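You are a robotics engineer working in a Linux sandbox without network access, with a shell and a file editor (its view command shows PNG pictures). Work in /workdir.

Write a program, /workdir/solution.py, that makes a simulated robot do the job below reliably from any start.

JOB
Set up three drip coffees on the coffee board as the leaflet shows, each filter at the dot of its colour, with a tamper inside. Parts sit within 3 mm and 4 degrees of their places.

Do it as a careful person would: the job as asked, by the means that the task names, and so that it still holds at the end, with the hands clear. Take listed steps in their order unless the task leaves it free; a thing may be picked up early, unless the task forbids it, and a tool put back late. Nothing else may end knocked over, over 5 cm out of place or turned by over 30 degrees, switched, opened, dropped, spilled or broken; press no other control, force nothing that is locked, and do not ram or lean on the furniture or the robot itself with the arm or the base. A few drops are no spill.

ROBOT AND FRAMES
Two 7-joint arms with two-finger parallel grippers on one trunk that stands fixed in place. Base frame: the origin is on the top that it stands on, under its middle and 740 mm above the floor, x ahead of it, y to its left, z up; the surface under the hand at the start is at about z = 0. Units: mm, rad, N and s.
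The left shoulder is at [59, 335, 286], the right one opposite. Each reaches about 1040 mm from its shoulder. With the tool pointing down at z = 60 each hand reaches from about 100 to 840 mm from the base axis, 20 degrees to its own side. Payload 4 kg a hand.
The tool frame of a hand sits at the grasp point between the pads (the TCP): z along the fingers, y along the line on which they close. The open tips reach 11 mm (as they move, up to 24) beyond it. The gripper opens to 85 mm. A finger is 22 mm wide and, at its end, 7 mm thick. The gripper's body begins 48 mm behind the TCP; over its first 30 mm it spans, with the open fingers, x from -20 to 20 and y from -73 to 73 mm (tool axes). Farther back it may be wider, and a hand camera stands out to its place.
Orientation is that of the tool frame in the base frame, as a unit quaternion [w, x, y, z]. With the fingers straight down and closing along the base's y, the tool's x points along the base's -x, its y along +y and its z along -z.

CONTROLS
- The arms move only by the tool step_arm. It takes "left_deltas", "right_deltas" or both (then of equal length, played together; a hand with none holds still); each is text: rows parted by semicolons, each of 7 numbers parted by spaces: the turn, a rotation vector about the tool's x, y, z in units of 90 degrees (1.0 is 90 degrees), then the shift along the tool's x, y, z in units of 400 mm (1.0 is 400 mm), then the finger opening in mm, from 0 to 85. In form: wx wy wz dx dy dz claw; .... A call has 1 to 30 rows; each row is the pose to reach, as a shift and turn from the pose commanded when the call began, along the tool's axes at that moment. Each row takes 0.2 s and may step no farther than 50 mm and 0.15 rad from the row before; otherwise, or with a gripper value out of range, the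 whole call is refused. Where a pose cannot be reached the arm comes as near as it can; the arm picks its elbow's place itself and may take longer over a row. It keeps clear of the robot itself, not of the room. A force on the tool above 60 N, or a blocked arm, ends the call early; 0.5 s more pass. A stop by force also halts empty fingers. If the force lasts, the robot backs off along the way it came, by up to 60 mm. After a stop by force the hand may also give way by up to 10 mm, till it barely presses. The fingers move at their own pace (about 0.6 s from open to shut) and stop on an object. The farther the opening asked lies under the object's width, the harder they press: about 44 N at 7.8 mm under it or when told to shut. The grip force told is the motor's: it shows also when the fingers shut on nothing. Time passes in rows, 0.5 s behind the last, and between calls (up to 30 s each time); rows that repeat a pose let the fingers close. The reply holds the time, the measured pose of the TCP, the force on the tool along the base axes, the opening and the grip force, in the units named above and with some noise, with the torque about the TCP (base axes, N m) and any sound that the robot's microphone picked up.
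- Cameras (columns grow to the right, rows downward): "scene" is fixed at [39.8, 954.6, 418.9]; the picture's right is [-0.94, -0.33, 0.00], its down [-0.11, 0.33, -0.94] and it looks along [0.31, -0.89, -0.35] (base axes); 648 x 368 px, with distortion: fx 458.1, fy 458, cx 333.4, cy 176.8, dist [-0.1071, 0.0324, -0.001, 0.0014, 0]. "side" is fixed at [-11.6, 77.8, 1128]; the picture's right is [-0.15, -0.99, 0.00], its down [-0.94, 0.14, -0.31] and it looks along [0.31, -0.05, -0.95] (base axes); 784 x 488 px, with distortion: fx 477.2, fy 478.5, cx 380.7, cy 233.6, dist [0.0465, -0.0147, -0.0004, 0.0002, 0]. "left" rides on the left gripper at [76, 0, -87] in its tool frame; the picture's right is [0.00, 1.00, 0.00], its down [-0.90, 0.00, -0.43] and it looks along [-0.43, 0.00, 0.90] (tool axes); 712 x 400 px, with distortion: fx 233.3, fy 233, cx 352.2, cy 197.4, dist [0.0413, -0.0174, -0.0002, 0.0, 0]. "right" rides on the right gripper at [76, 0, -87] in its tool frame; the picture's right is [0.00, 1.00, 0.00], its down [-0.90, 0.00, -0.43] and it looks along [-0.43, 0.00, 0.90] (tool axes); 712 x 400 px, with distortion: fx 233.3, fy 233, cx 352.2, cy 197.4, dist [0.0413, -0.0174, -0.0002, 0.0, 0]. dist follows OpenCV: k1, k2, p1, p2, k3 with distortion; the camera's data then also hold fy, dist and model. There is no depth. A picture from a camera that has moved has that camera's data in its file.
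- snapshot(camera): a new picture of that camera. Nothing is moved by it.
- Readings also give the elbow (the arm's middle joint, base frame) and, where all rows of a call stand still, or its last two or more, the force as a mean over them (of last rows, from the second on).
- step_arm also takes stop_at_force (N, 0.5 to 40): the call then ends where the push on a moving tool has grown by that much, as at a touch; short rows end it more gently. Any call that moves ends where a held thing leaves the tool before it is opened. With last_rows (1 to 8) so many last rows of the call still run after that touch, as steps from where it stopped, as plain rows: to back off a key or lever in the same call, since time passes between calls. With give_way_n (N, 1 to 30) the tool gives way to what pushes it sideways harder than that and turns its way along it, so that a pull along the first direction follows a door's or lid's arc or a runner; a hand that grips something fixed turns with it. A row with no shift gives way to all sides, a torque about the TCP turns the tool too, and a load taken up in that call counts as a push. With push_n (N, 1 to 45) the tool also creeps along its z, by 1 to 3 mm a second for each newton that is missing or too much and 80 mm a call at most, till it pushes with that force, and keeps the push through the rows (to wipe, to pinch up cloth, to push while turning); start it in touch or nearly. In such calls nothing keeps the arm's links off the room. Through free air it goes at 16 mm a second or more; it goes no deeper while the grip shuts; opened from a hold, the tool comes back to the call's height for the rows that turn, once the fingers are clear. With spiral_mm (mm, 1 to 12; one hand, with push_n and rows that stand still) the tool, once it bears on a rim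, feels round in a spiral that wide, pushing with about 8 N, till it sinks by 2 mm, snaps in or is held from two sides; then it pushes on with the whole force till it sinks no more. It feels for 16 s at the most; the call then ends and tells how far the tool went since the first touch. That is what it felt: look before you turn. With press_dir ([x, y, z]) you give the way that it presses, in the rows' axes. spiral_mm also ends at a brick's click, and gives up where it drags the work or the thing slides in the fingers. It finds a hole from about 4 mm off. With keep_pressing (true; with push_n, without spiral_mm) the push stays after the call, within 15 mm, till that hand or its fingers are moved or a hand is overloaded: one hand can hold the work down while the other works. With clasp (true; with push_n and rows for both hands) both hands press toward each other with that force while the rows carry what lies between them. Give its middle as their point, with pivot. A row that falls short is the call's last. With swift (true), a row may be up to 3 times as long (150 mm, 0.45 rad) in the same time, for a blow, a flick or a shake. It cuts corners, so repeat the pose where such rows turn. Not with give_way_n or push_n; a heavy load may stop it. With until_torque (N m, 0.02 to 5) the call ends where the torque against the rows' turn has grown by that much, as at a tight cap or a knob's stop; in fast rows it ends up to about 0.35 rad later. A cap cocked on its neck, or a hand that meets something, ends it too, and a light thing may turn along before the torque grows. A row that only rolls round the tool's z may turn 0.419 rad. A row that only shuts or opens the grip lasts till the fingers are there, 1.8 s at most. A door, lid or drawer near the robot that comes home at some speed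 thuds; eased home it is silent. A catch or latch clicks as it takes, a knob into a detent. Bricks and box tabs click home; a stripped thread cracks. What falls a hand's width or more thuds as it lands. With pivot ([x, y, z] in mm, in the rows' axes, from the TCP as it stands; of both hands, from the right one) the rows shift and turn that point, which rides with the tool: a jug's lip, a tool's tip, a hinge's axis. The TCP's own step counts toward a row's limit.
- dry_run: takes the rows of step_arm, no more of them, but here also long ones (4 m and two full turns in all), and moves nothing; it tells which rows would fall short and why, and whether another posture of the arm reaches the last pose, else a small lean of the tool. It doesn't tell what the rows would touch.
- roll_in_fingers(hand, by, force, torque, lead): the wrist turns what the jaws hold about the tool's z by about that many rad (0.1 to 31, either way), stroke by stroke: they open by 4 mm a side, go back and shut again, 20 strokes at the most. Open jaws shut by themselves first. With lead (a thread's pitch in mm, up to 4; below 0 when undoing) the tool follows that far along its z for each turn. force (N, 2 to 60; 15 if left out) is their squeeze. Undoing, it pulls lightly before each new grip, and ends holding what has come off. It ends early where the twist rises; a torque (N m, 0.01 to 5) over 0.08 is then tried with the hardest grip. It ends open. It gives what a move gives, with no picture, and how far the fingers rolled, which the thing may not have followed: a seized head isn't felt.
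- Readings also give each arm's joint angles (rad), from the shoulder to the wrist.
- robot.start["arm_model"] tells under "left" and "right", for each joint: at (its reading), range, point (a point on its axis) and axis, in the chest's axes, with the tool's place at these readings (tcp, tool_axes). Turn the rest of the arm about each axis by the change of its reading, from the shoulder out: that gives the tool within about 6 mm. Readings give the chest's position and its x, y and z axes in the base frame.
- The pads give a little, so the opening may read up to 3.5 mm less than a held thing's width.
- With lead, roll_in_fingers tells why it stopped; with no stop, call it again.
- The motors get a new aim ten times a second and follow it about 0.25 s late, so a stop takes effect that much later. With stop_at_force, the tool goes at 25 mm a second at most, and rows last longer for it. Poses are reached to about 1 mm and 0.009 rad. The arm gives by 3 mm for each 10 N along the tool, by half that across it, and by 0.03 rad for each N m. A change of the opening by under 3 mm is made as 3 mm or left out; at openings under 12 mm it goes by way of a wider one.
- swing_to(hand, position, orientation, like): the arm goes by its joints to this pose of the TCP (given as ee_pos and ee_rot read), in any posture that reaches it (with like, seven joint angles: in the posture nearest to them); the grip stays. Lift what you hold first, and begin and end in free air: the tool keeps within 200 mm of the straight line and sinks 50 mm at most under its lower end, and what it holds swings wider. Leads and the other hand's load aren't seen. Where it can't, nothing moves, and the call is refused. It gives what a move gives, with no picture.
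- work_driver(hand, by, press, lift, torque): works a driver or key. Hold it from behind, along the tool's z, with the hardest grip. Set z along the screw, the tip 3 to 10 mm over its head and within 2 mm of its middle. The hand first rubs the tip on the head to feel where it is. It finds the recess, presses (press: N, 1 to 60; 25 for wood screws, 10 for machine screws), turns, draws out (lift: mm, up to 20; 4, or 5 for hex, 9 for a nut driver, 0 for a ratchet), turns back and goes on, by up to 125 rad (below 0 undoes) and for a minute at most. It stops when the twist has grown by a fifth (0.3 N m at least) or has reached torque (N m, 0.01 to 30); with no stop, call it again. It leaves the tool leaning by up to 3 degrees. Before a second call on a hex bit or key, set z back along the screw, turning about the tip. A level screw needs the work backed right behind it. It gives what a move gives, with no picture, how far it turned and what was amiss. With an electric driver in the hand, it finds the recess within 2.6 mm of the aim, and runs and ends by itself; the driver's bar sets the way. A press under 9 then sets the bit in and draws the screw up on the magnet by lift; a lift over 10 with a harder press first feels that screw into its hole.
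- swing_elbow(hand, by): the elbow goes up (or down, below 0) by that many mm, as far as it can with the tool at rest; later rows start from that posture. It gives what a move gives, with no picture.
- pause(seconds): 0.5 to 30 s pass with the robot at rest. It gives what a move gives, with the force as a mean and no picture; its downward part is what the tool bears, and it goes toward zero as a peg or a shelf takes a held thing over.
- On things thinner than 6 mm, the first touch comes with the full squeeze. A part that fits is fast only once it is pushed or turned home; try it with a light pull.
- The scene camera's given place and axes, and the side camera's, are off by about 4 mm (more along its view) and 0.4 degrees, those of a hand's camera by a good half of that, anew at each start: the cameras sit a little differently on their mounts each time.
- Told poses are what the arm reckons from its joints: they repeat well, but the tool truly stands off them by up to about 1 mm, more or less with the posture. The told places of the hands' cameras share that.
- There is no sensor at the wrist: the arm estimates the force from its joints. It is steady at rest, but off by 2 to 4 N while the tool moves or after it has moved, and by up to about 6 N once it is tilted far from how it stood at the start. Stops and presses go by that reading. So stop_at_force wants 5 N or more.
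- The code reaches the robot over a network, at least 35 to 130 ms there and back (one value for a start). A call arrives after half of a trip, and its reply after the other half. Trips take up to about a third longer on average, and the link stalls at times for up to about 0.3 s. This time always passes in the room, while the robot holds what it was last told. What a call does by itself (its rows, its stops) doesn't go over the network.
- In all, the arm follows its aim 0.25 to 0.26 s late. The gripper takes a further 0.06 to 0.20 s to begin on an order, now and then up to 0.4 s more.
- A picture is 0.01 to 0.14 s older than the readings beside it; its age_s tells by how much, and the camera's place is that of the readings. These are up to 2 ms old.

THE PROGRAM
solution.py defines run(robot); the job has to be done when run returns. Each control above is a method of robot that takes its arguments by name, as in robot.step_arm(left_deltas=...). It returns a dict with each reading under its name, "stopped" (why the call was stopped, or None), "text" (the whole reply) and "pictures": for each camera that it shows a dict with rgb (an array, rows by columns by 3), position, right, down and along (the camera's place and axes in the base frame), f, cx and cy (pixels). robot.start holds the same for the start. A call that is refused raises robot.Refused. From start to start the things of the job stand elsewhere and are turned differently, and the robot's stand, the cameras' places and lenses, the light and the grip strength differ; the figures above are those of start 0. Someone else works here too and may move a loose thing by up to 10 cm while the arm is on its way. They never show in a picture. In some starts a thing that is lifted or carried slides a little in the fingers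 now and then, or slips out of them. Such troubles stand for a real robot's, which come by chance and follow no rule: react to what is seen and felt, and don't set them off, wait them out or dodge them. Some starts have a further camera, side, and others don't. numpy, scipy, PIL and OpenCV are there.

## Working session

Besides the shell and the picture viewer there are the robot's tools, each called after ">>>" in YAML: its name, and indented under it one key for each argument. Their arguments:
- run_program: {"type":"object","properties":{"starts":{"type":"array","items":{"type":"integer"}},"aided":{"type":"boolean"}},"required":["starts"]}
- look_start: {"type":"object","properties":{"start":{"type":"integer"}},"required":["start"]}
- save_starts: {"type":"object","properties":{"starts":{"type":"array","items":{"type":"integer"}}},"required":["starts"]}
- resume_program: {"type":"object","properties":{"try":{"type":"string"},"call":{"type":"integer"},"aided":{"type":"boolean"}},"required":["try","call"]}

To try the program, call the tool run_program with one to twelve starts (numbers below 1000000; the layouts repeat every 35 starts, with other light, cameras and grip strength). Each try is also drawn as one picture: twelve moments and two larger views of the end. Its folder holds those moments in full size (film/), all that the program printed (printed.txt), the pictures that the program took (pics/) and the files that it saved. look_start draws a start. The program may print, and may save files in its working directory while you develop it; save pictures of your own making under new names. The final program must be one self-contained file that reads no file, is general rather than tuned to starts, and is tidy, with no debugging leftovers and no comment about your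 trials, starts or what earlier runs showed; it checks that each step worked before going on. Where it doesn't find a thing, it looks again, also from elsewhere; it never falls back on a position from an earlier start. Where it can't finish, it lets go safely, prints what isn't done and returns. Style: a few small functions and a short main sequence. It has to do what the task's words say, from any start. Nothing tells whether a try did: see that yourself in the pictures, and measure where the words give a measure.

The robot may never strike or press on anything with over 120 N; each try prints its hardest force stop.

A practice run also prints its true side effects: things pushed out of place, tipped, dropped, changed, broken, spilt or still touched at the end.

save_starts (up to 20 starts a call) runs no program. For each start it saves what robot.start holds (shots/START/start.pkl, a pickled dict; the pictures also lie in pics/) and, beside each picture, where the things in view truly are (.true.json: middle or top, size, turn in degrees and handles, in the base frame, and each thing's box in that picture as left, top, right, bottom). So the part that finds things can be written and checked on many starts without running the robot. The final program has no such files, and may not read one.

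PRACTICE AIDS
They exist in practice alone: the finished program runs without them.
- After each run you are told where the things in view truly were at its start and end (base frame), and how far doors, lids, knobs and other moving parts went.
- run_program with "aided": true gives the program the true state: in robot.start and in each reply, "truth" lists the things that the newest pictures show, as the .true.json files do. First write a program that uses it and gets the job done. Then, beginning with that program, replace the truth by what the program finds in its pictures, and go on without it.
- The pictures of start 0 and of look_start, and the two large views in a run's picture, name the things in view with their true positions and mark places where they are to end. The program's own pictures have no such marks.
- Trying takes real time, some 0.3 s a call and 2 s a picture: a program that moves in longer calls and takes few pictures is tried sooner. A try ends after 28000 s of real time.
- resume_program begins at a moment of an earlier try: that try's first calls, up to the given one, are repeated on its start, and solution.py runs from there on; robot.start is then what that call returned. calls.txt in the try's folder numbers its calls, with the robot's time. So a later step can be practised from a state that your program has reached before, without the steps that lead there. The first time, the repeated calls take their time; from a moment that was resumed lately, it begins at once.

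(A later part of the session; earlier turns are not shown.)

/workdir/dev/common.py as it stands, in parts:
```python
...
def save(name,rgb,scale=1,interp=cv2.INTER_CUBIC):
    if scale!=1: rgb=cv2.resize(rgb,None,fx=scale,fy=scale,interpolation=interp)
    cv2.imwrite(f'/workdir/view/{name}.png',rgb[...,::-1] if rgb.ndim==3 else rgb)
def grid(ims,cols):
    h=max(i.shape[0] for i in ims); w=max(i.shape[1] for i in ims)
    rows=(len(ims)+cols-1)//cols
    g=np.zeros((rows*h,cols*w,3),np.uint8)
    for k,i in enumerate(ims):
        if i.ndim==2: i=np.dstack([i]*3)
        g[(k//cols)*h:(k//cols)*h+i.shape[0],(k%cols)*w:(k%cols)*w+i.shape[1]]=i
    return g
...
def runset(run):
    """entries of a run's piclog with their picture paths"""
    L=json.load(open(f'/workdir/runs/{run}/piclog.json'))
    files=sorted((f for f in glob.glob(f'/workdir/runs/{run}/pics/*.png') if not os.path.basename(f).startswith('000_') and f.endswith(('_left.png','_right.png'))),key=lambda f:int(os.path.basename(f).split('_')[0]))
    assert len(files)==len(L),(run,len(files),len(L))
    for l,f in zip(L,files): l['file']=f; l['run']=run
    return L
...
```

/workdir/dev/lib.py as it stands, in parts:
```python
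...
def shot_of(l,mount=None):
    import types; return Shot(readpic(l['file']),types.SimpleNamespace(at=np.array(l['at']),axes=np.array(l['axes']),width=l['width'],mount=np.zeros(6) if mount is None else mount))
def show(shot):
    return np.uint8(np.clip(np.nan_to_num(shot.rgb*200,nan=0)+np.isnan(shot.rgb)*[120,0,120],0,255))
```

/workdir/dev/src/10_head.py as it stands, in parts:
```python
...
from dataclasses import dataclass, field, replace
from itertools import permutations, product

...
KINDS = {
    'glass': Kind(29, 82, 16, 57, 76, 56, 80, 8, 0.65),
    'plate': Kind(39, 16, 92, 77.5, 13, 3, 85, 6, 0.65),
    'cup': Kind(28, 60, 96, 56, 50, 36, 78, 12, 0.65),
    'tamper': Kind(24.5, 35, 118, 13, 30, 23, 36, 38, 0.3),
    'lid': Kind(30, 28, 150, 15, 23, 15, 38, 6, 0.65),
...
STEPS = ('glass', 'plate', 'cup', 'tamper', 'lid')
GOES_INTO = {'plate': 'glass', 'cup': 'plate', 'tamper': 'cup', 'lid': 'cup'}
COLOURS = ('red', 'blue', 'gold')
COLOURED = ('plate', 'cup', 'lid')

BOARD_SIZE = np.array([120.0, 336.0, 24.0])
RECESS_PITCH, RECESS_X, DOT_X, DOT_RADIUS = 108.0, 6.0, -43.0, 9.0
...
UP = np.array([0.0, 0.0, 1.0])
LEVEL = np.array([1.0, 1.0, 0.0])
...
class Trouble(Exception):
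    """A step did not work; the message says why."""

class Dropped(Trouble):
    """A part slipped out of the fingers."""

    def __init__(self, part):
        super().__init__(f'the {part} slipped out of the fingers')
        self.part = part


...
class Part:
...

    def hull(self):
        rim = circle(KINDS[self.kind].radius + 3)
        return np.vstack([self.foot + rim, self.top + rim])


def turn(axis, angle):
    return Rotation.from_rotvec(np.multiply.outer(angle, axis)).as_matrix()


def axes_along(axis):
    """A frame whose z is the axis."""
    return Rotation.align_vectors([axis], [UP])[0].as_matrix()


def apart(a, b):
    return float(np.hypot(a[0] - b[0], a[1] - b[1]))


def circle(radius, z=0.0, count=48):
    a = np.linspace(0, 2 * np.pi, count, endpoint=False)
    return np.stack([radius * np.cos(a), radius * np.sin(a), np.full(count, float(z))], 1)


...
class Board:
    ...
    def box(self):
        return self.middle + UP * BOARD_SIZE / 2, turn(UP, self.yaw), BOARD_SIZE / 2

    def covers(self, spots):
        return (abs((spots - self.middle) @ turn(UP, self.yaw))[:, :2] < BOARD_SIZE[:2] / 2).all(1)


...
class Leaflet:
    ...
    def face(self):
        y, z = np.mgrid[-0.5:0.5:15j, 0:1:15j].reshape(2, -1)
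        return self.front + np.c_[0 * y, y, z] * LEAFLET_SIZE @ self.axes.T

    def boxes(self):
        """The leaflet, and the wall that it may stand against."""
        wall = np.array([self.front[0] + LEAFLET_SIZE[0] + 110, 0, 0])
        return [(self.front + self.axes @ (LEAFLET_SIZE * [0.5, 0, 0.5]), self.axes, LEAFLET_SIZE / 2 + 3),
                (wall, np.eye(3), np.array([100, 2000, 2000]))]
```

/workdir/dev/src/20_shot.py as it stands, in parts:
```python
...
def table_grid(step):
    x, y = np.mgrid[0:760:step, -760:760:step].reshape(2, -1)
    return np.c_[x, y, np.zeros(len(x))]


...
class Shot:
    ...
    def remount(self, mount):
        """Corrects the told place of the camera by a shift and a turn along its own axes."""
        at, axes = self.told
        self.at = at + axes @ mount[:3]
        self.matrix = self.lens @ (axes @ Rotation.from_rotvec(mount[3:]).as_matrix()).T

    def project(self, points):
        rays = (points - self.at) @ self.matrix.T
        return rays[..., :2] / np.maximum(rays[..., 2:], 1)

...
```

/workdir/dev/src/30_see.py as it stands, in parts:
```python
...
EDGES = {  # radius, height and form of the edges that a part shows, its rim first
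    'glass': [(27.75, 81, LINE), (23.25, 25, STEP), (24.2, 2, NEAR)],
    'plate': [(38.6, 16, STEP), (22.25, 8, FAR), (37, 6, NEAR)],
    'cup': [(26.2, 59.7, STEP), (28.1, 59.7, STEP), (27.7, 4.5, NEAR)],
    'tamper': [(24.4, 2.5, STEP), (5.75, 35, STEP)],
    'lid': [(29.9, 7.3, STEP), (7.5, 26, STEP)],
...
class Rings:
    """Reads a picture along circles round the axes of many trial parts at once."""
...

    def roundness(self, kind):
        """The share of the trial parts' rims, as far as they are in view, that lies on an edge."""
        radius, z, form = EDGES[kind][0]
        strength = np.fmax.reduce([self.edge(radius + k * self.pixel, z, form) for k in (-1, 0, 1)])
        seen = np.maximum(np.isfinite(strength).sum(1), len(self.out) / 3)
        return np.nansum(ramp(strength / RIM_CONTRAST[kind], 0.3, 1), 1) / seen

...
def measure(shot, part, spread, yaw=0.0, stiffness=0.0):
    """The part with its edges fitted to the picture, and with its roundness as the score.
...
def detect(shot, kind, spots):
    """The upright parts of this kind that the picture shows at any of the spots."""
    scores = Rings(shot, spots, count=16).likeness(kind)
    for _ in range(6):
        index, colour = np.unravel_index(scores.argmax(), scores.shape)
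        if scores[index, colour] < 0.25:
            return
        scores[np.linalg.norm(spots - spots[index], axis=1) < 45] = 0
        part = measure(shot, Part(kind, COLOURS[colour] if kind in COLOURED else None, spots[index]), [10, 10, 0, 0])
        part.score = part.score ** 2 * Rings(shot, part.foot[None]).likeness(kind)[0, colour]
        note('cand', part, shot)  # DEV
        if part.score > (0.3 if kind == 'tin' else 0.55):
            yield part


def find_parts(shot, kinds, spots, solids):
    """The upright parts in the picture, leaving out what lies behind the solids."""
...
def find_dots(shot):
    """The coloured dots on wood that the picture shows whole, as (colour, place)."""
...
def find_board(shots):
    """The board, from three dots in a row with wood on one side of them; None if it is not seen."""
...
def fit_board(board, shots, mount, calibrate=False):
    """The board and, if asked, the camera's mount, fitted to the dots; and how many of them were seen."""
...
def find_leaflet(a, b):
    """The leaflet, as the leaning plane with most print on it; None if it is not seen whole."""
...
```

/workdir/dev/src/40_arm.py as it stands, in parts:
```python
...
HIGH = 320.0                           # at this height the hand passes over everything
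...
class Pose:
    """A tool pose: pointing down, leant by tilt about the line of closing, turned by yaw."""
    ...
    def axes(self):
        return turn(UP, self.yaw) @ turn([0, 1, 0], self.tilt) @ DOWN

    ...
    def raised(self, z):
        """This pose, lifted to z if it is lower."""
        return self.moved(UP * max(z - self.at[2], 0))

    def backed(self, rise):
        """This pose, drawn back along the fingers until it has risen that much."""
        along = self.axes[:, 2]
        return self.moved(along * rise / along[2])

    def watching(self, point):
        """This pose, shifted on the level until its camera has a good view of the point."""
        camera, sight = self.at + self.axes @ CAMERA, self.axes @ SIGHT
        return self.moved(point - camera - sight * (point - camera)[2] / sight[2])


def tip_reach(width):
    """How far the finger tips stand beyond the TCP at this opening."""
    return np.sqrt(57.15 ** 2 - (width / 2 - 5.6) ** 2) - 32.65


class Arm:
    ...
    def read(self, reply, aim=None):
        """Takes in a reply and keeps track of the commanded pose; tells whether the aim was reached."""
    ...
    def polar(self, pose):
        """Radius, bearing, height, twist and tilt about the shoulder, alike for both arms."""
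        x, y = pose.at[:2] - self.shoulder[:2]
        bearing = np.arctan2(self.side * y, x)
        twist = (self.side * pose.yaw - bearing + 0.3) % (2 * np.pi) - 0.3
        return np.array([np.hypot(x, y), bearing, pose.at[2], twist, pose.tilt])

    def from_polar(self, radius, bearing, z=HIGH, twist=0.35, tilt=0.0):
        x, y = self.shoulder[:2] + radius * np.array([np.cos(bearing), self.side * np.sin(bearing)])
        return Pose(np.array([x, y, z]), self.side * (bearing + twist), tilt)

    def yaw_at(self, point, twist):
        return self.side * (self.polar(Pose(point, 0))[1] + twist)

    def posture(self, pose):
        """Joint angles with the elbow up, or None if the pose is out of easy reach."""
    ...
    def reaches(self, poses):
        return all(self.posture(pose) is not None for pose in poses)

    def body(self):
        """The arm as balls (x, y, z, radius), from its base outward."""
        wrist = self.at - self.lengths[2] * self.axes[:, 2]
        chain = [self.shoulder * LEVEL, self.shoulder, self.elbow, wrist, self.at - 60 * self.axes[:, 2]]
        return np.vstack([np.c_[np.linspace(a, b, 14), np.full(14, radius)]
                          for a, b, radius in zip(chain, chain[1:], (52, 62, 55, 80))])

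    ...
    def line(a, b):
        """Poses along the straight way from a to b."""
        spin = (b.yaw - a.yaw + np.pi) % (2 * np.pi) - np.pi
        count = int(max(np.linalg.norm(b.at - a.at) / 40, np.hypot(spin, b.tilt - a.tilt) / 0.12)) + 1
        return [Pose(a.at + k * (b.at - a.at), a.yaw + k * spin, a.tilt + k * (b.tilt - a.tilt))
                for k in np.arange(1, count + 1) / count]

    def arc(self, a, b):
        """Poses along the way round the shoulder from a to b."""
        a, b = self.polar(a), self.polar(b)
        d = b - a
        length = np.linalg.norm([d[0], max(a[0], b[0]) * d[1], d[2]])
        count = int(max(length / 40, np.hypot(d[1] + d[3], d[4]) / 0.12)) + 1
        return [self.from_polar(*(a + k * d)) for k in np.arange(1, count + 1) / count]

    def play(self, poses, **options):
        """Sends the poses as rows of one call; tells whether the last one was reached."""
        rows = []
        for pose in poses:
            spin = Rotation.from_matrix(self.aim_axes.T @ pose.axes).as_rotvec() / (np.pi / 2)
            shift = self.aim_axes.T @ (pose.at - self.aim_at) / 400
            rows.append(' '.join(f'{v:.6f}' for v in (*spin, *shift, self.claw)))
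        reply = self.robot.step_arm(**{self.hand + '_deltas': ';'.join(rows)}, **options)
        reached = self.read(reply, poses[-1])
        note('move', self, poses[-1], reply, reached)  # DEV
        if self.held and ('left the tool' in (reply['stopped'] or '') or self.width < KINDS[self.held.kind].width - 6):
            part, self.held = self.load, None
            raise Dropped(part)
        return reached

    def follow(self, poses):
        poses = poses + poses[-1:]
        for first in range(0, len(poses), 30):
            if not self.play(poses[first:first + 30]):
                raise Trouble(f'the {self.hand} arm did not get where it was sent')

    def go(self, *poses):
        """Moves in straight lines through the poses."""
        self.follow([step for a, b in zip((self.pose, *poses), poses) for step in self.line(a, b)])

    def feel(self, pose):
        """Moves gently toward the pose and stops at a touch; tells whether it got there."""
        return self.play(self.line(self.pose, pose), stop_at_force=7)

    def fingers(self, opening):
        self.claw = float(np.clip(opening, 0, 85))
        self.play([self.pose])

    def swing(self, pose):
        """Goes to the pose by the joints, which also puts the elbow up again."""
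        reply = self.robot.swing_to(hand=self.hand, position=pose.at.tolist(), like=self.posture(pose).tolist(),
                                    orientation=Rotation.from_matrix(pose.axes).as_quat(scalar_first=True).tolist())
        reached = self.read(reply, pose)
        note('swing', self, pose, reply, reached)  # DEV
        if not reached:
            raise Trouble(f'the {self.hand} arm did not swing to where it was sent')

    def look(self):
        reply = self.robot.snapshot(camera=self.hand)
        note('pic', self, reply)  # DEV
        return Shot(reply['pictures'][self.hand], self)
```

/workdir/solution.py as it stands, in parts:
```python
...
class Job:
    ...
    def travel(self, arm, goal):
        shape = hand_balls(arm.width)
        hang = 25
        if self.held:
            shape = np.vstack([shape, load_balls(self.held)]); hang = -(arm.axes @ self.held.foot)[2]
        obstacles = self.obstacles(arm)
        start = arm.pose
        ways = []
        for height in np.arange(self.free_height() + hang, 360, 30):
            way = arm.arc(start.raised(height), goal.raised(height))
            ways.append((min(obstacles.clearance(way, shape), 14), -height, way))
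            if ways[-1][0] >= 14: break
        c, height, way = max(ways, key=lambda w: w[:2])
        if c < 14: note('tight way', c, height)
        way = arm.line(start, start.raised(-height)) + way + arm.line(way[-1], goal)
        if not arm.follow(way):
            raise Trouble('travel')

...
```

```bash
cd /workdir/dev; cat > src/50_room.py <<'EOF'
# ---------------------------------------------------------------- the table and keeping clear

MAST_BALLS = np.c_[np.linspace([0, 0, 100], [-150, 0, 800], 30), np.full(30, 26)]
MAST_BOXES = [(np.array([0, 0, 92]), np.eye(3), np.array([77, 29, 17])),
              (np.array([0, 0, 40]), np.eye(3), np.array([44, 44, 40]))]


def hand_balls(width):
    """The hand with its wrist and cameras as balls (x, y, z, radius), in the tool frame."""
    tip, pad = tip_reach(width), width / 2
    finger = [(x, pad + 6, tip - back, 7) for x in (-5, 5) for back in (7, 18, 29)]
    finger += [(0, pad + 14, tip - 46, 20), (0, (pad + 72) / 2, (tip - 124) / 2, 17), (0, 53, -78, 18),
               (0, 16, -80, 32), (62, 28, -157, 22)]
    middle = [(86, 0, -100, 24), (58, 0, -115, 14), (62, 0, -157, 22), (-42, 0, -100, 26)]
    middle += [(0, 0, -back, 43) for back in range(120, 340, 35)]
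    return np.vstack([finger, np.multiply(finger, [1, -1, 1, 1]), middle])


def load_balls(held):
    """The outline of a held part as balls, in the tool frame."""
    kind = KINDS[held.kind]
    top = 8 if held.kind in KNOBBED else kind.height
    rims = np.vstack([circle(kind.radius - 3, z, 12) for z in (3, top / 2, top - 3)])
    return np.c_[held.foot + rims @ axes_along(held.axis).T, np.full(len(rims), 3)]


def outside(gaps):
    """Signed distance to a convex solid, given the gaps to its faces on the last axis."""
    return np.linalg.norm(np.maximum(gaps, 0), axis=-1) + np.minimum(gaps.max(-1), 0)


class Obstacles:
    def __init__(self, parts, boxes, balls):
        self.posts = np.array([(*p.foot[:2], KINDS[p.kind].radius, p.top[2]) for p in parts]).reshape(-1, 4)
        self.boxes = MAST_BOXES + boxes
        self.balls = np.vstack([MAST_BALLS, balls])

    def gaps(self, points):
        around = cdist(points[:, :2], self.posts[:, :2]) - self.posts[:, 2]
        gaps = [outside(np.dstack([around, points[:, 2:] - self.posts[:, 3]])).min(1, initial=np.inf),
                (cdist(points, self.balls[:, :3]) - self.balls[:, 3]).min(1)]
        return np.min(gaps + [outside(abs((points - middle) @ axes) - half) for middle, axes, half in self.boxes], 0)

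    def clearance(self, poses, shape):
        """The least gap between the shape, at any of the poses, and the obstacles."""
        points = np.vstack([pose.at + shape[:, :3] @ pose.axes.T for pose in poses])
        return (self.gaps(points) - np.tile(shape[:, 3], len(poses))).min()


class Table:
    """What is known of the things on the table."""

    def __init__(self):
        self.board = self.leaflet = None
        self.loose = []
        self.stacks = {colour: () for colour in COLOURS}

    @property
    def placed(self):
        return [self.board.seat(kind, colour) for colour, kinds in self.stacks.items() for kind in kinds]

    @property
    def free_height(self):
        return max([part.top[2] for part in self.loose + self.placed] + [KINDS['tin'].height]) + 18

    def lacks(self, part):
        """Whether a part like this one is still unaccounted for."""
        return sum(map(part.is_like, self.loose + self.placed)) < (1 if part.colour or part.kind == 'tin' else 3)

    def take_in(self, shots):
        """Brings the loose parts up to date; returns those of them that the pictures show."""
        spots = table_grid(4)
        spots[self.board.covers(spots), 2] = BOARD_SIZE[2]
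        solids = [self.leaflet.face()] + [part.hull() for part in self.placed]
        kinds = [kind for kind in KINDS if any(kind not in stack for stack in self.stacks.values())]
        fresh, shown = [], []
        for part in sorted((p for shot in shots for p in find_parts(shot, kinds, spots, solids)), key=lambda p: -p.score):
            if all(apart(part.foot, other.foot) > 45 for other in fresh):
                fresh.append(part)
        for new, old in sorted(product(fresh, self.loose), key=lambda pair: apart(pair[0].foot, pair[1].foot)):
            moved = apart(new.foot, old.foot)
            if new in fresh and old not in shown and new.is_like(old) and moved < (20 if self.lacks(new) else 130):
                if moved > 8 or new.score > old.score:
                    note('shift', old, new)  # DEV
                    old.foot, old.score = new.foot, new.score
                fresh.remove(new)
                shown.append(old)
        for new in fresh:
            if self.lacks(new):
                note('new', new)  # DEV
                self.loose.append(new)
                shown.append(new)
        return shown

    def obstacles(self, arms, arm, without=None):
        """What is in the way of this arm, but for the parts that stand at one spot."""
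        parts = [part for part in self.loose + self.placed if without is None or apart(part.foot, without) > 15]
        balls = np.vstack([other.body()[:14] if other is arm else other.body() for other in arms])
        return Obstacles(parts, self.leaflet.boxes() + [self.board.box()], balls)


EOF
cat > src/60_plan.py <<'EOF'
# ---------------------------------------------------------------- choosing grips and ways

TILTS = np.radians([0, -12, 12, -24, 24, -34, 34])
TWISTS = np.radians(np.arange(15, 345, 15))


def grip_pose(part, yaw, tilt):
    kind = KINDS[part.kind]
    overlap = (kind.grip - kind.tips - 9 * abs(np.sin(tilt))) / np.cos(tilt)
    pose = Pose(part.foot + kind.grip * part.axis, yaw, tilt)
    return pose.moved(pose.axes[:, 2] * (overlap - tip_reach(kind.width)))


def in_tool(part, at, axes):
    return replace(part, foot=axes.T @ (part.foot - at), axis=axes.T @ part.axis)


def setting_pose(held, foot, yaw):
    """The pose in which the held part stands upright on the given foot."""
    pose = Pose(foot, yaw, np.arctan2(held.axis[0], -held.axis[2]))
    return pose.moved(-pose.axes @ held.foot)


def cost_of(gap, twist):
    return np.inf if gap < 2 else 10 * np.exp(-gap / 6) + 0.15 * abs(twist - 0.5)


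class Planner:
    def __init__(self, table, arms):
        self.table, self.arms = table, arms

    def grip_gap(self, arm, part, pose):
        """The least gap of hand and part on the way to this grip and back."""
        obstacles = self.table.obstacles(self.arms, arm, part.foot)
        way = [pose.backed(rise) for rise in (0, 25, 50, 75, self.table.free_height)]
        if not arm.reaches([way[0], way[-1]]):
            return -np.inf
        return min(obstacles.clearance(way, hand_balls(KINDS[part.kind].opening)),
                   obstacles.clearance(way[1:], load_balls(in_tool(part, pose.at, pose.axes))) + 10)

    def best_grip(self, arm, part, tilt):
        poses = [grip_pose(part, arm.yaw_at(part.foot, twist), tilt) for twist in TWISTS]
        costs = [cost_of(self.grip_gap(arm, part, pose), twist) for pose, twist in zip(poses, TWISTS)]
        return min(costs), poses[np.argmin(costs)]

    def viewpoint(self, held, foot, yaw):
        """Where the hand, carrying this part, looks at the place that it goes to."""
        pose = setting_pose(held, foot, yaw).moved(UP * (self.table.free_height - foot[2]))
        return pose.watching(foot + UP * KINDS[held.kind].plunge)

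    def best_setting(self, arm, held, foot):
        """The cost and the yaw of the best way to set the held part down there."""
        def cost(twist):
            pose = setting_pose(held, foot, arm.yaw_at(foot, twist))
            view = self.viewpoint(held, foot, pose.yaw)
            way = [pose, pose.raised(view.at[2]), view]
            if not arm.reaches(way):
                return np.inf
            return cost_of(min(obstacles.clearance(way, hand), obstacles.clearance([view], load) + 5), twist)
        obstacles = self.table.obstacles(self.arms, arm, foot)
        hand, load = hand_balls(min(KINDS[held.kind].width + 12, 85)), load_balls(held)
        costs = [cost(twist) for twist in TWISTS]
        return min(costs), arm.yaw_at(foot, TWISTS[np.argmin(costs)])

    def transfer(self, part, foot, max_tilt):
        """The arm and the grip that best take the part to that foot; None if there is none."""
        best, least = None, np.inf
        for tilt, arm in product(TILTS[abs(TILTS) <= max_tilt], self.arms):
            cost = 3 * abs(tilt) + apart(arm.shoulder, part.foot) / 500
            if cost < least:
                grip_cost, pose = self.best_grip(arm, part, tilt)
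                cost += grip_cost
            if cost < least:
                cost += self.best_setting(arm, in_tool(part, pose.at, pose.axes), foot)[0]
            if cost < least:
                best, least = (arm, pose), cost
        note('plan', part, best, least)  # DEV
        return best

    def free_spots(self):
        """Bare spots of the table that the arms reach with ease, the roomiest first."""
        spots = table_grid(30)
        reach = cdist(spots[:, :2], [arm.shoulder[:2] for arm in self.arms]).min(1)
        spots = spots[(reach > 290) & (reach < 560) & (spots[:, 0] > 120) & (abs(spots[:, 1]) < 520)]
        gaps = self.table.obstacles(self.arms, None).gaps(spots + UP * 10)
        order = np.argsort(abs(spots[:, 1]) / 20 - np.minimum(gaps, 90))
        return spots[order][gaps[order] > 55][:40]

    def way(self, arm, goal):
        """Poses to the goal: up, round the shoulder and down, no higher than is needed to keep clear."""
        def merit(way):
            return min(obstacles.clearance(way[1:-1], shape), 14) - 8 * (not arm.reaches(way))
        obstacles, start = self.table.obstacles(self.arms, arm), arm.pose
        shape, hang = hand_balls(arm.claw), 25
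        if arm.held:
            shape, hang = np.vstack([hand_balls(arm.width), load_balls(arm.held)]), arm.at[2] - arm.load.foot[2]
        ways = []
        for height in np.arange(self.table.free_height + hang, 370, 25):
            a, b = start.raised(height), goal.raised(height)
            inner, outer = sorted(map(arm.polar, (a, b)), key=lambda polar: polar[0])
            corner = arm.from_polar(max(inner[0], 330), *outer[1:])
            for middle in (arm.arc(a, b), arm.arc(a, corner) + arm.arc(corner, b)):
                ways.append(arm.line(start, a) + middle + arm.line(b, goal))
                if merit(ways[-1]) >= 14:
                    return ways[-1]
        note('tight way', max(map(merit, ways)))  # DEV
        return max(ways, key=merit)


EOF
cat > src/70_job.py <<'EOF'
# ---------------------------------------------------------------- the job

SURVEY = [(320, 1.3, 0.25), (480, 0.7, 0), (320, 0.35, 0.25), (480, 0.1, 0),  # radius, bearing and tilt
          (480, -0.5, 0), (320, -0.5, 0.25), (320, -1.3, 0.25)]
ATTEMPTS = 8
TOLERANCE = 2.0


class Job:
    def __init__(self, robot):
        self.arms = [Arm(robot, 'left'), Arm(robot, 'right')]
        self.table = Table()
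        self.planner = Planner(self.table, self.arms)
        self.last_seen = None  # where to look first for a part that has gone missing

    def park(self, arm):
        """Takes the arm out to its own side, with the elbow up."""
        rest = arm.from_polar(350, 1.25)
        if np.linalg.norm(rest.at - arm.at) < 10:
            return
        before = arm.from_polar(370, 1.05)
        try:
            arm.follow(self.planner.way(arm, before) if self.table.leaflet else
                       arm.line(arm.pose, arm.pose.raised(HIGH)) + arm.arc(arm.pose.raised(HIGH), before))
        except Trouble:
            arm.play(arm.line(arm.pose, arm.pose.raised(HIGH)))
        arm.swing(rest)

    def engage(self, arm):
        """Clears the table for this arm."""
        for other in self.arms:
            if other is not arm or abs(arm.joints[2]) > 0.7:
                self.park(other)

    def travel(self, arm, goal):
        arm.follow(self.planner.way(arm, goal))

    def overlook(self, arm, pose):
        """A picture from a pose that is high above everything."""
        self.engage(arm)
        arm.follow(self.planner.way(arm, pose) if arm.at[2] < HIGH - 5 else arm.arc(arm.pose, pose))
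        return arm.look()

    def sweep(self, twist):
        """Pictures of the whole table, each with the arm that took it."""
        for arm, (radius, bearing, tilt) in product(self.arms, SURVEY):
            yield arm, self.overlook(arm, arm.from_polar(radius, bearing, HIGH, twist, tilt * np.cos(twist)))

    def survey(self):
        """Finds the board, the leaflet and the parts, and calibrates the hands' cameras."""
        for arm in self.arms:
            self.park(arm)
        pictures = []
        for twist in (0.35, 1.9):
            pictures += self.sweep(twist)
            self.table.board = find_board([shot for _, shot in pictures])
            if self.table.board:
                break
        else:
            raise Trouble('the board was not found')
        self.locate_leaflet()
        for arm in self.arms[::-1]:
            self.calibrate(arm)
        for arm, shot in pictures:
            shot.remount(arm.mount)
        self.table.take_in([shot for _, shot in pictures])
        note('surveyed', self.table)  # DEV
        if len(self.table.loose) <= len(STEPS) * len(COLOURS):
            self.table.take_in([shot for _, shot in self.sweep(1.9)])

    def locate_leaflet(self):
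        for arm, shift in product(self.arms[::-1], ([120, 0, HIGH], [40, 0, HIGH], [120, 150, HIGH], [120, -150, HIGH])):
            poses = [Pose(self.table.board.middle + shift + [0, y, 0], 0.0, -0.45) for y in (-20, 20)]
            if arm.reaches(poses) and abs(arm.polar(poses[0])[3] - np.pi) < np.pi:
                self.table.leaflet = find_leaflet(*(self.overlook(arm, pose) for pose in poses))
                if self.table.leaflet:
                    return
        raise Trouble('the leaflet was not found')

    def calibrate(self, arm):
        """Fits the camera's mount to pictures of the dots, taken while the hand turns over the board."""
        self.engage(arm)
        middle, shots = self.table.board.middle, []
        for z, twist in ((270, 0.3), (145, 0.3), (145, 1.87), (145, 3.44), (145, 5.0), (270, 3.44)):
            pose = Pose(middle + UP * z, arm.yaw_at(middle, twist))
            self.travel(arm, pose)
            shots.append(arm.look())
        self.table.board, arm.mount, count = fit_board(self.table.board, shots, arm.mount, calibrate=True)
        if count < 8:
            raise Trouble('too few dots were seen to calibrate a camera')

    def views_of(self, point):
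        """Pictures of a spot from several sides."""
        for twist in (0.35, 2.0, 4.0):
            for arm in sorted(self.arms, key=lambda arm: (bool(not arm.held), apart(arm.shoulder, point))):
                radius, bearing = arm.polar(Pose(point, 0))[:2]
                pose = arm.from_polar(np.clip(radius, 320, 560), bearing, HIGH, twist)
                if abs(bearing) < 1.7 and arm.reaches([pose]):
                    yield arm, self.overlook(arm, pose)
                    break

    def find(self, seat):
        """The nearest loose part for this seat; if none is known, the table is searched for one."""
        def known():
            return [part for part in self.table.loose if part.is_like(seat)]
        hint, self.last_seen = self.last_seen, None
        if hint is not None:
            for _, shot in self.views_of(hint):
                self.table.take_in([shot])
                if not self.table.lacks(seat):
                    break
        for _, shot in () if known() else chain(self.sweep(0.35), self.sweep(1.9)):
            self.table.take_in([shot])
            if known():
                break
        if not known():
            raise Missing(f'no upright {seat} was found')
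        return min(known(), key=lambda part: apart(part.foot, seat.foot))

    def approach(self, arm, part, pose):
        """Comes down over the part, looking twice; tells whether the planned grip still holds."""
        kind, planned = KINDS[part.kind], part.foot
        self.engage(arm)
        arm.claw = kind.opening
        self.travel(arm, pose.backed(self.table.free_height + 25 - pose.at[2]))
        for rise in (None, kind.height - kind.tips + 12):
            if rise:
                arm.go(pose.backed(rise))
            note('tag', 'near' if rise else 'far', part)  # DEV
            shot = arm.look()
            if part not in self.table.take_in([shot]):
                self.table.loose.remove(part)
                self.last_seen = part.foot
                arm.go(pose.backed(self.table.free_height))
                raise Trouble(f'the {part} is not where it was')
            part.foot = measure(shot, part, [4, 4, 0, 0]).foot
            note('vs', 'near' if rise else 'far', part, arm)  # DEV
            pose = grip_pose(part, pose.yaw, pose.tilt)
            if apart(part.foot, planned) > 8 or self.planner.grip_gap(arm, part, pose) < 0:
                return False
        return True

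    def grip(self, arm, part, yaw, tilt):
        """Takes the part from just above it and lifts it clear."""
        kind, pose = KINDS[part.kind], grip_pose(part, yaw, tilt)
        above = pose.backed(kind.height - kind.tips + 4)
        arm.go(above)
        if arm.feel(pose):
            arm.fingers(kind.width - 10)
            note('tag', 'grip', part)  # DEV
            seen = measure(arm.look(), part, [6, 6, 0, 0], yaw, [1, 1, 0, 0])
            note('vs', 'grip', seen, arm)  # DEV
            if -4.5 < arm.width - kind.width < 2.5 and seen.score > 0.5:
                self.table.loose = [other for other in self.table.loose if other is not part]
                arm.held = in_tool(seen, arm.at, arm.axes)
                arm.held.foot[1] = 0
                return arm.go(pose.backed(max(self.table.free_height - part.foot[2], 10)))
            arm.fingers(kind.opening)
        arm.go(above, above.backed(30))
        raise Trouble(f'the {part} was not gripped')

    def fetch(self, part, foot, max_tilt):
        """Picks the part up for that place; returns the arm, or None if no grip serves both places."""
        for _ in range(ATTEMPTS):
            plan = self.planner.transfer(part, foot, max_tilt)
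            if not plan:
                return None
            arm, pose = plan
            if self.approach(arm, part, pose):
                self.grip(arm, part, pose.yaw, pose.tilt)
                return arm
        raise Trouble(f'the {part} does not stay put')

    def watch_load(self, arm, shot):
        """Follows the held part if it has slid or turned in the fingers."""
        load = arm.load
        seen = measure(shot, load, [6, 1.5, 12, 0.15], arm.pose.yaw, [1.5, 1, 0.3, 40])
        note('held', load, seen, arm)  # DEV
        if seen.score > 0.6 and max(np.linalg.norm(seen.foot - load.foot), np.linalg.norm(seen.top - load.top)) > 1.5:
            arm.held = in_tool(seen, arm.at, arm.axes)
            arm.held.foot[1] = 0

    def carry(self, arm, foot):
        """Takes the held part to where the camera sees its place; returns that picture."""
        cost, yaw = self.planner.best_setting(arm, arm.held, foot)
        if cost == np.inf:
            raise Trouble(f'the {arm.held} cannot be brought to its place as it is held')
        self.travel(arm, self.planner.viewpoint(arm.held, foot, yaw))
        note('tag', 'view', arm.load)  # DEV
        shot = arm.look()
        self.watch_load(arm, shot)
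        return shot

    def aim(self, arm, kind, colour):
        """Carries the held part to its stack and measures where exactly its foot has to go."""
        for _ in range(3):
            shot = self.carry(arm, self.table.board.seat(kind, colour).foot)
            self.table.board, _, dots = fit_board(self.table.board, [shot], arm.mount)
            foot = self.table.board.seat(kind, colour).foot
            if kind not in GOES_INTO and dots:
                return foot
            if kind in GOES_INTO:
                below = measure(shot, self.table.board.seat(GOES_INTO[kind], colour), [6, 6, 0, 0])
                note('vs', 'below', below, arm, foot)  # DEV
                if below.score > 0.6:
                    return foot + ((below.foot - foot) - np.clip((below.foot - foot) / 3, -0.5, 0.5)) * LEVEL
            shots = [shot for _, shot in self.views_of(self.table.board.middle)]
            self.table.board = find_board(shots) or self.table.board
        raise Trouble(f'the place for the {arm.held} was not seen')

    def lower(self, arm, foot):
        """Lowers the held part onto that foot; if it is stopped at another height, it is lifted again."""
        plunge, start = KINDS[arm.held.kind].plunge, arm.pose

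        def over(rise):
            return setting_pose(arm.held, foot + UP * rise, start.yaw)
        arm.go(over(0).raised(start.at[2]), over(plunge + 12))
        note('tag', 'hover', arm.load)  # DEV
        self.watch_load(arm, arm.look())
        arm.go(over(plunge + 4))
        arm.feel(over(-6))
        note('seated', arm.load, foot)  # DEV
        if abs(arm.load.foot[2] - foot[2]) < 3.5:
            return True
        arm.go(arm.pose.raised(start.at[2]))
        return False

    def release(self, arm):
        """Opens the fingers a little and draws the hand up clear of the part."""
        part, arm.held = arm.load, None
        arm.fingers(KINDS[part.kind].width + (7 if part.kind in KNOBBED else 12))
        arm.go(arm.pose.raised(max(part.top[2] + 50, self.table.free_height + 25)))

    def inspect(self, arm, seat):
        """The part as it is seen at its seat, or None if it is not there."""
        pose = arm.pose.raised(seat.top[2] + 50)
        arm.go(pose, pose.watching(seat.top))
        note('tag', 'check', seat)  # DEV
        shot = arm.look()
        seen = measure(shot, seat, [8, 8, 0, 0])
        if seat.kind in KNOBBED:
            seen.score = Rings(shot, seen.foot[None]).roundness(seat.kind, edge=1)[0]
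        note('vs', 'check', seen, arm, seat.foot)  # DEV
        return seen if seen.score > 0.6 else None

    def set_in(self, arm, kind, colour):
        """Sets the held part into its stack, and again if it does not sit true."""
        for _ in range(4):
            seat = replace(self.table.board.seat(kind, colour), foot=self.aim(arm, kind, colour))
            try:
                if not self.lower(arm, seat.foot):
                    continue
                self.release(arm)
            except Dropped as drop:
                print(drop)
            self.last_seen = seat.foot
            seen = self.inspect(arm, seat)
            if not seen:
                raise Trouble(f'the {seat} is not in its place')
            self.last_seen = None
            if apart(seen.foot, seat.foot) < TOLERANCE:
                self.table.stacks[colour] += (kind,)
                return
            arm.claw = KINDS[kind].width + (10 if kind == 'tamper' else 20)
            arm.go(grip_pose(seen, arm.pose.yaw, arm.pose.tilt).backed(arm.at[2] - seen.top[2]))
            self.grip(arm, seen, arm.pose.yaw, arm.pose.tilt)
        raise Trouble(f'the {arm.held} does not go into its place')

    def set_aside(self, arm, spots):
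        """Stands the held part on the first of the spots that it can be brought to."""
        for spot in spots:
            if self.planner.best_setting(arm, arm.held, spot)[0] < 5:
                self.carry(arm, spot)
                if self.lower(arm, spot):
                    self.table.loose.append(replace(arm.load, foot=spot, axis=UP, score=0))
                    return self.release(arm)
        raise Trouble(f'no spot was found to set the {arm.held} down')

    def restage(self, part, seat):
        """Moves a part to a spot from which it can be taken to its seat in one go."""
        self.table.loose.remove(part)
        spots = (spot for spot in self.planner.free_spots() if self.planner.transfer(part, spot, np.inf)
                 and self.planner.transfer(replace(part, foot=spot), seat.foot, KINDS[part.kind].max_tilt))
        spot = next(spots, None)
        self.table.loose.append(part)
        if spot is None:
            raise Missing(f'the {part} is out of reach')
        arm = self.fetch(part, spot, np.inf)
        if arm:
            self.set_aside(arm, [spot])

    def empty_hands(self):
        for arm in self.arms:
            if arm.held:
                self.set_aside(arm, self.planner.free_spots())

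    def install(self, kind, colour):
        """Puts one part in its place, and starts over after a slip or a miss."""
        for _ in range(ATTEMPTS):
            try:
                self.empty_hands()
                seat = self.table.board.seat(kind, colour)
                part = self.find(seat)
                arm = self.fetch(part, seat.foot, KINDS[kind].max_tilt)
                if arm:
                    return self.set_in(arm, kind, colour)
                self.restage(part, seat)
            except Missing as trouble:
                return print(trouble)
            except Trouble as trouble:
                print(f'{trouble}; trying again')
                if isinstance(trouble, Dropped):
                    self.last_seen = trouble.part.foot

    def finish(self):
        """Sets down what is still held, clears the hands away and tells what is not done."""
        for step in (self.empty_hands, *(partial(self.park, arm) for arm in self.arms)):
            try:
                step()
            except Trouble as trouble:
                print(trouble)
        left = [f'{kind} at the {colour} dot' for kind, colour in product(STEPS, COLOURS)
                if kind not in self.table.stacks[colour]]
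        print('Not done: ' + ', '.join(left) if left else 'All three coffees are set up.')


def run(robot):
    job = Job(robot)
    try:
        job.survey()
        for (layer, kind), colour in product(enumerate(STEPS), COLOURS):
            if job.table.stacks[colour] == STEPS[:layer]:
                job.install(kind, colour)
    except Trouble as trouble:
        print(trouble)
    job.finish()
    note('end')  # DEV
EOF
python3 - <<'EOF'
s=open('src/10_head.py').read()
s=s.replace("from itertools import permutations, product","from functools import partial\nfrom itertools import chain, permutations, product")
s=s.replace("COLOURED = ('plate', 'cup', 'lid')\n","COLOURED = ('plate', 'cup', 'lid')\nKNOBBED = ('tamper', 'lid')\n")
s=s.replace('''class Dropped(Trouble):''','''class Missing(Trouble):
    """A part cannot be had, so trying again is of no use."""


class Dropped(Trouble):''')
s=s.replace('''    def hull(self):''','''    def is_like(self, other):
        return (self.kind, self.colour) == (other.kind, other.colour)

    def hull(self):''')
open('src/10_head.py','w').write(s)
s=open('src/30_see.py').read()
s=s.replace("def roundness(self, kind):","def roundness(self, kind, edge=0):").replace("radius, z, form = EDGES[kind][0]\n        strength = np.fmax","radius, z, form = EDGES[kind][edge]\n        strength = np.fmax")
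s=s.replace("            yield part\n","            yield replace(part, score=part.score - np.linalg.norm(part.foot - shot.at) / 2000)\n")
open('src/30_see.py','w').write(s)
s=open('src/40_arm.py').read()
s=s.replace("""        reply = self.robot.step_arm(**{self.hand + '_deltas': ';'.join(rows)}, **options)
""","""        reply = self.call('step_arm', **{self.hand + '_deltas': ';'.join(rows)}, **options)
""")
s=s.replace("""        reply = self.robot.swing_to(hand=self.hand, position=pose.at.tolist(), like=self.posture(pose).tolist(),
                                    orientation=""","""        reply = self.call('swing_to', hand=self.hand, position=pose.at.tolist(), like=self.posture(pose).tolist(),
                          orientation=""")
s=s.replace("self.robot.snapshot(camera=self.hand)","self.call('snapshot', camera=self.hand)")
s=s.replace('''    def play(self''','''    def call(self, control, **arguments):
        try:
            return getattr(self.robot, control)(**arguments)
        except self.robot.Refused as refusal:
            raise Trouble(f'{control} was refused: {refusal}') from None

    def play(self''')
open('src/40_arm.py','w').write(s)
EOF
cat > src/05_dev.py <<'EOF'
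import json as _json, time as _time, builtins as _b
_LOG = []; _S = dict(tag='look', info=None, truth=None, t=0, t0=_time.time(), j3=0)
_NAMES = {'glass': 'small coffee glass', 'plate': 'drip plate', 'cup': 'filter cup', 'tamper': 'coffee tamper', 'lid': 'filter lid', 'tin': 'coffee tin'}
def _true(part, truth=None):
    import numpy as np
    ts = [t for t in truth or _S['truth'] or [] if _NAMES[part.kind] in t['name'] and (part.colour or '') in t['name']]
    if not ts: return None, None
    mid = (part.foot + part.top) / 2
    t = min(ts, key=lambda t: np.linalg.norm(np.array(t['centre']) - mid))
    return mid - t['centre'], t['tilt']
def _f(v, n=1):
    import numpy as np
    return 'None' if v is None else '[' + ' '.join(f'{x:.{n}f}' for x in np.atleast_1d(v)) + ']'
def note(what, *a):
    import numpy as np
    if what in ('move', 'swing'):
        arm, pose, reply, reached = a; _S['t'] = reply['t']
        extra = [l[:120] for l in reply['text'].split('\n') if 'short' in l or 'heard' in l]
        if abs(arm.joints[2]) > 0.7: print(f"  t{reply['t']} DRIFT {arm.hand} {_f(arm.joints, 2)}")
        if 'as much as was asked' in (reply['stopped'] or '') and not extra: pass
        elif reply['stopped'] or extra or not reached:
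            print(f"  t{reply['t']} ODD {what} {arm.hand} {_f(pose.at)} yaw {pose.yaw:.2f} tilt {pose.tilt:.2f} err {_f(arm.at - pose.at)} w {arm.width} F {reply[arm.hand + '_force']} q {_f(arm.joints, 2)} {reply['stopped']} {extra}")
    elif what == 'tag':
        _S['tag'] = a[0]; p = a[1]; _S['info'] = dict(kind=p.kind, colour=p.colour, foot=p.foot.tolist(), axis=p.axis.tolist())
    elif what == 'pic':
        arm, reply = a; _S['truth'] = reply.get('truth')
        _LOG.append(dict(tag=_S['tag'], hand=arm.hand, at=arm.at.tolist(), axes=arm.axes.tolist(), width=arm.width, truth=reply.get('truth'), info=_S['info'], mount=arm.mount.tolist(), t=_S['t']))
        _S['tag'] = 'look'; _S['info'] = None
        _json.dump(_LOG, open('piclog.json', 'w'))
    elif what == 'cand':
        pass
    elif what == 'dots':
        n, res, x, cal = a
        if cal or n == 0 or abs(x[:2]).max() > 1.2: print('  dots', n, 'rms', round(float(res[:2 * n].std()), 2) if n else '', _f(x[:2]), _f(np.degrees(x[2]), 2), (_f(x[3:6]), _f(np.degrees(x[6:]), 2)) if cal else '')
    elif what == 'shift':
        old, new = a
        if np.linalg.norm(old.foot - new.foot) > 8: print(f"  t{_S['t']} MOVED {old} {_f(old.foot, 0)} -> {_f(new.foot, 0)} score {new.score:.2f} err {_f(_true(new)[0])}")
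    elif what == 'new':
        if _S.get('surveyed'): print(f"  t{_S['t']} NEW {a[0]} {_f(a[0].foot, 0)} {a[0].score:.2f} err {_f(_true(a[0])[0])}")
    elif what == 'surveyed':
        T = a[0]; _S['surveyed'] = True; truth = [t for l in _LOG for t in l['truth'] or []]
        print('board', _f(T.board.middle), round(np.degrees(T.board.yaw), 2), T.board.order, 'leaflet', _f(T.leaflet.front, 0), round(np.degrees(T.leaflet.yaw), 1), 'parts', len(T.loose), 't', _S['t'])
        print('  ' + '; '.join(f"{p} {_f(p.foot[:2], 0)} {p.score:.2f}" + (f" e{np.linalg.norm(_true(p, truth)[0]):.0f}" if truth and _true(p, truth)[0] is not None else '') for p in T.loose))
    elif what == 'plan':
        part, best, cost = a
        print(f"t{_S['t']} plan {part} {_f(part.foot, 0)}", best and (best[0].hand, _f(best[0].polar(best[1]), 2)), round(float(cost), 2))
    elif what == 'vs':
        tag, part, arm = a[:3]; e, tilt = _true(part); R = turn(UP, arm.pose.yaw)
        print(f"  {tag} {part} score {part.score:.2f} err {_f(None if e is None else e @ R)} tilt {tilt}" + (f" off {_f((part.foot - a[3])[:2])}" if len(a) > 3 else '') + (f" w {arm.width} in tool {_f(arm.axes.T @ (part.foot - arm.at))}" if tag == 'grip' else ''))
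    elif what == 'held':
        load, seen, arm = a; R = turn(UP, arm.pose.yaw); e, tilt = _true(seen)
        d = (seen.foot - load.foot) @ R
        print(f"  held {'SLID' if np.linalg.norm(d) > 1.5 else ''} {_f(d)} lean {np.degrees((seen.axis - load.axis) @ R[:, 0]):.1f} score {seen.score:.2f} err {_f(None if e is None else e @ R)} tilt {tilt} tool tilt {arm.pose.tilt:.2f}")
    elif what == 'seated':
        print(f"  seated {a[0]} {_f(a[0].foot - a[1])}")
    elif what == 'end':
        print('robot time', _S['t'], 'wall', round(_time.time() - _S['t0']), 'cpu', round(_time.process_time())); print('.' * 1400)
    else:
        print(' ', what, *a)


EOF
cat > build.sh <<'EOF'
#!/bin/bash
# build.sh [final]
cd /workdir/dev/src
if [ "$1" = final ]; then cat 10_* 20_* 30_* 40_* 50_* 60_* 70_* | grep -v '# DEV$' > /workdir/solution.py
else cat 05_* 10_* 20_* 30_* 40_* 50_* 60_* 70_* > /workdir/solution.py; fi
python3 -m py_compile /workdir/solution.py && wc -l /workdir/solution.py
EOF
chmod +x build.sh; ./build.sh
```

```text
1270 /workdir/solution.py
```

>>> run_program:
  starts: [13,3]
  aided: true

```text
start 13: the program ran to its end; ended at 142 s after 72 calls; force stops 0; side effects: none; picture: runs/009_start13/film.png
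truly, at the start (base frame, mm): small coffee glass middle [400.0, 118.0, 41.0], turned 83.0 degrees; red drip plate middle [211.0, 389.0, 8.0], turned 108.0 degrees; red filter cup middle [427.0, -49.0, 30.0], turned -56.0 degrees; coffee tamper middle [279.0, -416.0, 18.0], turned 26.0 degrees; red filter lid middle [96.0, -13.0, 14.0], turned 85.0 degrees; small coffee glass middle [284.0, 502.0, 41.0], turned 96.0 degrees; blue drip plate middle [469.0, 451.0, 8.0], turned -42.0 degrees; blue filter cup middle [126.0, -226.0, 30.0], turned -110.0 degrees; coffee tamper middle [347.0, -276.0, 18.0], turned -15.0 degrees; blue filter lid middle [289.0, -151.0, 14.0], turned -155.0 degrees; small coffee glass middle [341.0, 385.0, 41.0], turned -95.0 degrees; gold drip plate middle [85.0, 560.0, 8.0], turned 55.0 degrees; gold filter cup middle [462.0, -160.0, 30.0], turned -51.0 degrees; coffee tamper middle [643.0, -155.0, 18.0], turned 98.0 degrees; gold filter lid middle [138.0, 99.0, 14.0], turned -49.0 degrees; leaflet middle [584.0, 159.0, 133.0], turned -88.0 degrees
truly, at the end (base frame, mm): small coffee glass middle [400.0, 118.0, 41.0], turned 83.0 degrees; red drip plate middle [211.0, 389.0, 8.0], turned 108.0 degrees; red filter cup middle [427.0, -49.0, 30.0], turned -56.0 degrees; coffee tamper middle [279.0, -416.0, 18.0], turned 26.0 degrees; red filter lid middle [96.0, -13.0, 14.0], turned 85.0 degrees; small coffee glass middle [284.0, 502.0, 41.0], turned 96.0 degrees; blue drip plate middle [469.0, 451.0, 8.0], turned -42.0 degrees; blue filter cup middle [126.0, -226.0, 30.0], turned -110.0 degrees; coffee tamper middle [347.0, -276.0, 18.0], turned -15.0 degrees; blue filter lid middle [289.0, -151.0, 14.0], turned -155.0 degrees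; small coffee glass middle [341.0, 385.0, 41.0], turned -95.0 degrees; gold drip plate middle [85.0, 560.0, 8.0], turned 55.0 degrees; gold filter cup middle [462.0, -160.0, 30.0], turned -51.0 degrees; coffee tamper middle [643.0, -155.0, 18.0], turned 98.0 degrees; gold filter lid middle [138.0, 99.0, 14.0], turned -49.0 degrees
  t26.0 DRIFT left [-0.12 0.26 -0.70 1.61 0.07 1.54 2.69]
  t36.9 DRIFT left [0.48 0.36 -1.04 1.59 0.18 1.57 2.55]
  t60.0 DRIFT right [0.50 0.34 -0.99 1.60 0.16 1.56 2.58]
  t81.1 DRIFT right [0.68 0.72 -0.93 1.20 0.56 1.48 2.44]
  t83.3 DRIFT right [0.67 0.84 -0.86 1.42 0.66 1.18 2.35]
  dots 8 rms 0.07 [0.4 2.8] [-0.13] ('[1.4 1.3 -3.3]', '[-0.36 0.17 0.03]')
  t114.6 DRIFT left [-0.16 0.04 -0.84 1.96 0.04 1.15 2.81]
  t116.8 DRIFT left [-0.01 0.33 -0.82 2.21 0.36 0.74 2.45]
  dots 6 rms 0.03 [1.0 -2.7] [0.28] ('[0.1 0.1 -1.1]', '[-0.09 -0.09 -0.04]')
too few dots were seen to calibrate a camera
  t139.0 DRIFT left [-0.44 0.17 0.73 1.67 -0.12 1.35 2.94]
Not done: glass at the red dot, glass at the blue dot, glass at the gold dot, plate at the red dot, plate at the blue dot, plate at the gold dot, cup at the red dot, cup at the blue dot, cup at the gold dot, tamper at the red dot, tamper at the blue dot, tamper at the gold dot, lid at the red dot, lid at the blue dot, lid at the gold dot
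robot time 141.9 wall 181 cpu 3
........................................................................................................................................................................................................................................................................................................................................................................................................................................................................................................................................................................................................................................................................................................................................................................................................................................................................................................................................................................................................................................................................................................................................................................................................................................................................................................................................................................................................................................................

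start 3: the program ran to its end; ended at 136 s after 70 calls; force stops 0; side effects: none; picture: runs/009_start3/film.png
truly, at the start (base frame, mm): small coffee glass middle [370.0, 311.0, 41.0], turned -109.0 degrees; red drip plate middle [186.0, 348.0, 8.0], turned -133.0 degrees; red filter cup middle [423.0, -519.0, 30.0], turned 140.0 degrees; coffee tamper middle [271.0, -369.0, 18.0], turned -114.0 degrees; red filter lid middle [594.0, -412.0, 14.0], turned -122.0 degrees; small coffee glass middle [466.0, 447.0, 41.0], turned -81.0 degrees; blue drip plate middle [514.0, 318.0, 8.0], turned -65.0 degrees; blue filter cup middle [156.0, 10.0, 30.0], turned 128.0 degrees; coffee tamper middle [443.0, -416.0, 18.0], turned -41.0 degrees; blue filter lid middle [308.0, -278.0, 14.0], turned 107.0 degrees; small coffee glass middle [153.0, 179.0, 41.0], turned -15.0 degrees; gold drip plate middle [468.0, 149.0, 8.0], turned -141.0 degrees; gold filter cup middle [217.0, -258.0, 30.0], turned 163.0 degrees; coffee tamper middle [521.0, -256.0, 18.0], turned -92.0 degrees; gold filter lid middle [247.0, -465.0, 14.0], turned -162.0 degrees; leaflet middle [654.0, 19.0, 133.0], turned -88.0 degrees
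truly, at the end (base frame, mm): small coffee glass middle [370.0, 311.0, 41.0], turned -109.0 degrees; red drip plate middle [186.0, 348.0, 8.0], turned -133.0 degrees; red filter cup middle [423.0, -519.0, 30.0], turned 140.0 degrees; coffee tamper middle [271.0, -369.0, 18.0], turned -114.0 degrees; red filter lid middle [594.0, -412.0, 14.0], turned -122.0 degrees; small coffee glass middle [466.0, 447.0, 41.0], turned -81.0 degrees; blue drip plate middle [514.0, 318.0, 8.0], turned -65.0 degrees; blue filter cup middle [156.0, 10.0, 30.0], turned 128.0 degrees; coffee tamper middle [443.0, -416.0, 18.0], turned -41.0 degrees; blue filter lid middle [308.0, -278.0, 14.0], turned 107.0 degrees; small coffee glass middle [153.0, 179.0, 41.0], turned -15.0 degrees; gold drip plate middle [468.0, 149.0, 8.0], turned -141.0 degrees; gold filter cup middle [217.0, -258.0, 30.0], turned 163.0 degrees; coffee tamper middle [521.0, -256.0, 18.0], turned -92.0 degrees; gold filter lid middle [247.0, -465.0, 14.0], turned -162.0 degrees
  t10.0 DRIFT right [-1.78 0.26 -0.92 1.63 0.20 1.36 2.58]
  t27.8 DRIFT left [0.53 0.33 -0.96 1.59 0.15 1.56 2.58]
  t49.4 DRIFT right [0.52 0.33 -0.97 1.60 0.15 1.56 2.58]
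  t62.2 DRIFT right [0.34 0.33 -0.72 1.61 0.67 1.11 1.89]
  t77.6 DRIFT right [0.24 0.48 -0.96 1.58 0.40 1.29 2.46]
  t79.7 DRIFT right [0.32 0.63 -0.85 1.79 0.57 0.98 2.32]
  dots 8 rms 0.1 [4.4 1.3] [0.13] ('[0.4 1.4 -1.8]', '[-0.16 0.30 0.12]')
  t109.9 DRIFT left [0.31 0.45 -0.83 1.57 0.34 1.27 2.52]
  t112.0 DRIFT left [0.38 0.60 -0.74 1.79 0.48 0.94 2.39]
  dots 7 rms 0.04 [-0.2 0.6] [-0.16] ('[1.1 1.3 0.2]', '[-0.25 0.16 0.04]')
too few dots were seen to calibrate a camera
Not done: glass at the red dot, glass at the blue dot, glass at the gold dot, plate at the red dot, plate at the blue dot, plate at the gold dot, cup at the red dot, cup at the blue dot, cup at the gold dot, tamper at the red dot, tamper at the blue dot, tamper at the gold dot, lid at the red dot, lid at the blue dot, lid at the gold dot
robot time 136.4 wall 173 cpu 3
........................................................................................................................................................................................................................................................................................................................................................................................................................................................................................................................................................................................................................................................................................................................................................................................................................................................................................................................................................................................................................................................................................................................................................................................................................................................................................................................................................................................................................................................
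```

```bash
cd /workdir/dev; python3 -c "
from lib import *
L=runset('009_start13'); ims=[]
for l in L[-6:]:
    s=shot_of(l); im=show(s).copy()
    for c,d in find_dots(s): cv2.circle(im,tuple(map(int,s.project(d))),20,(0,255,0),1)
    ims.append(im[:330])
save('a',grid(ims,2))
"
```

```text
(no output)
```

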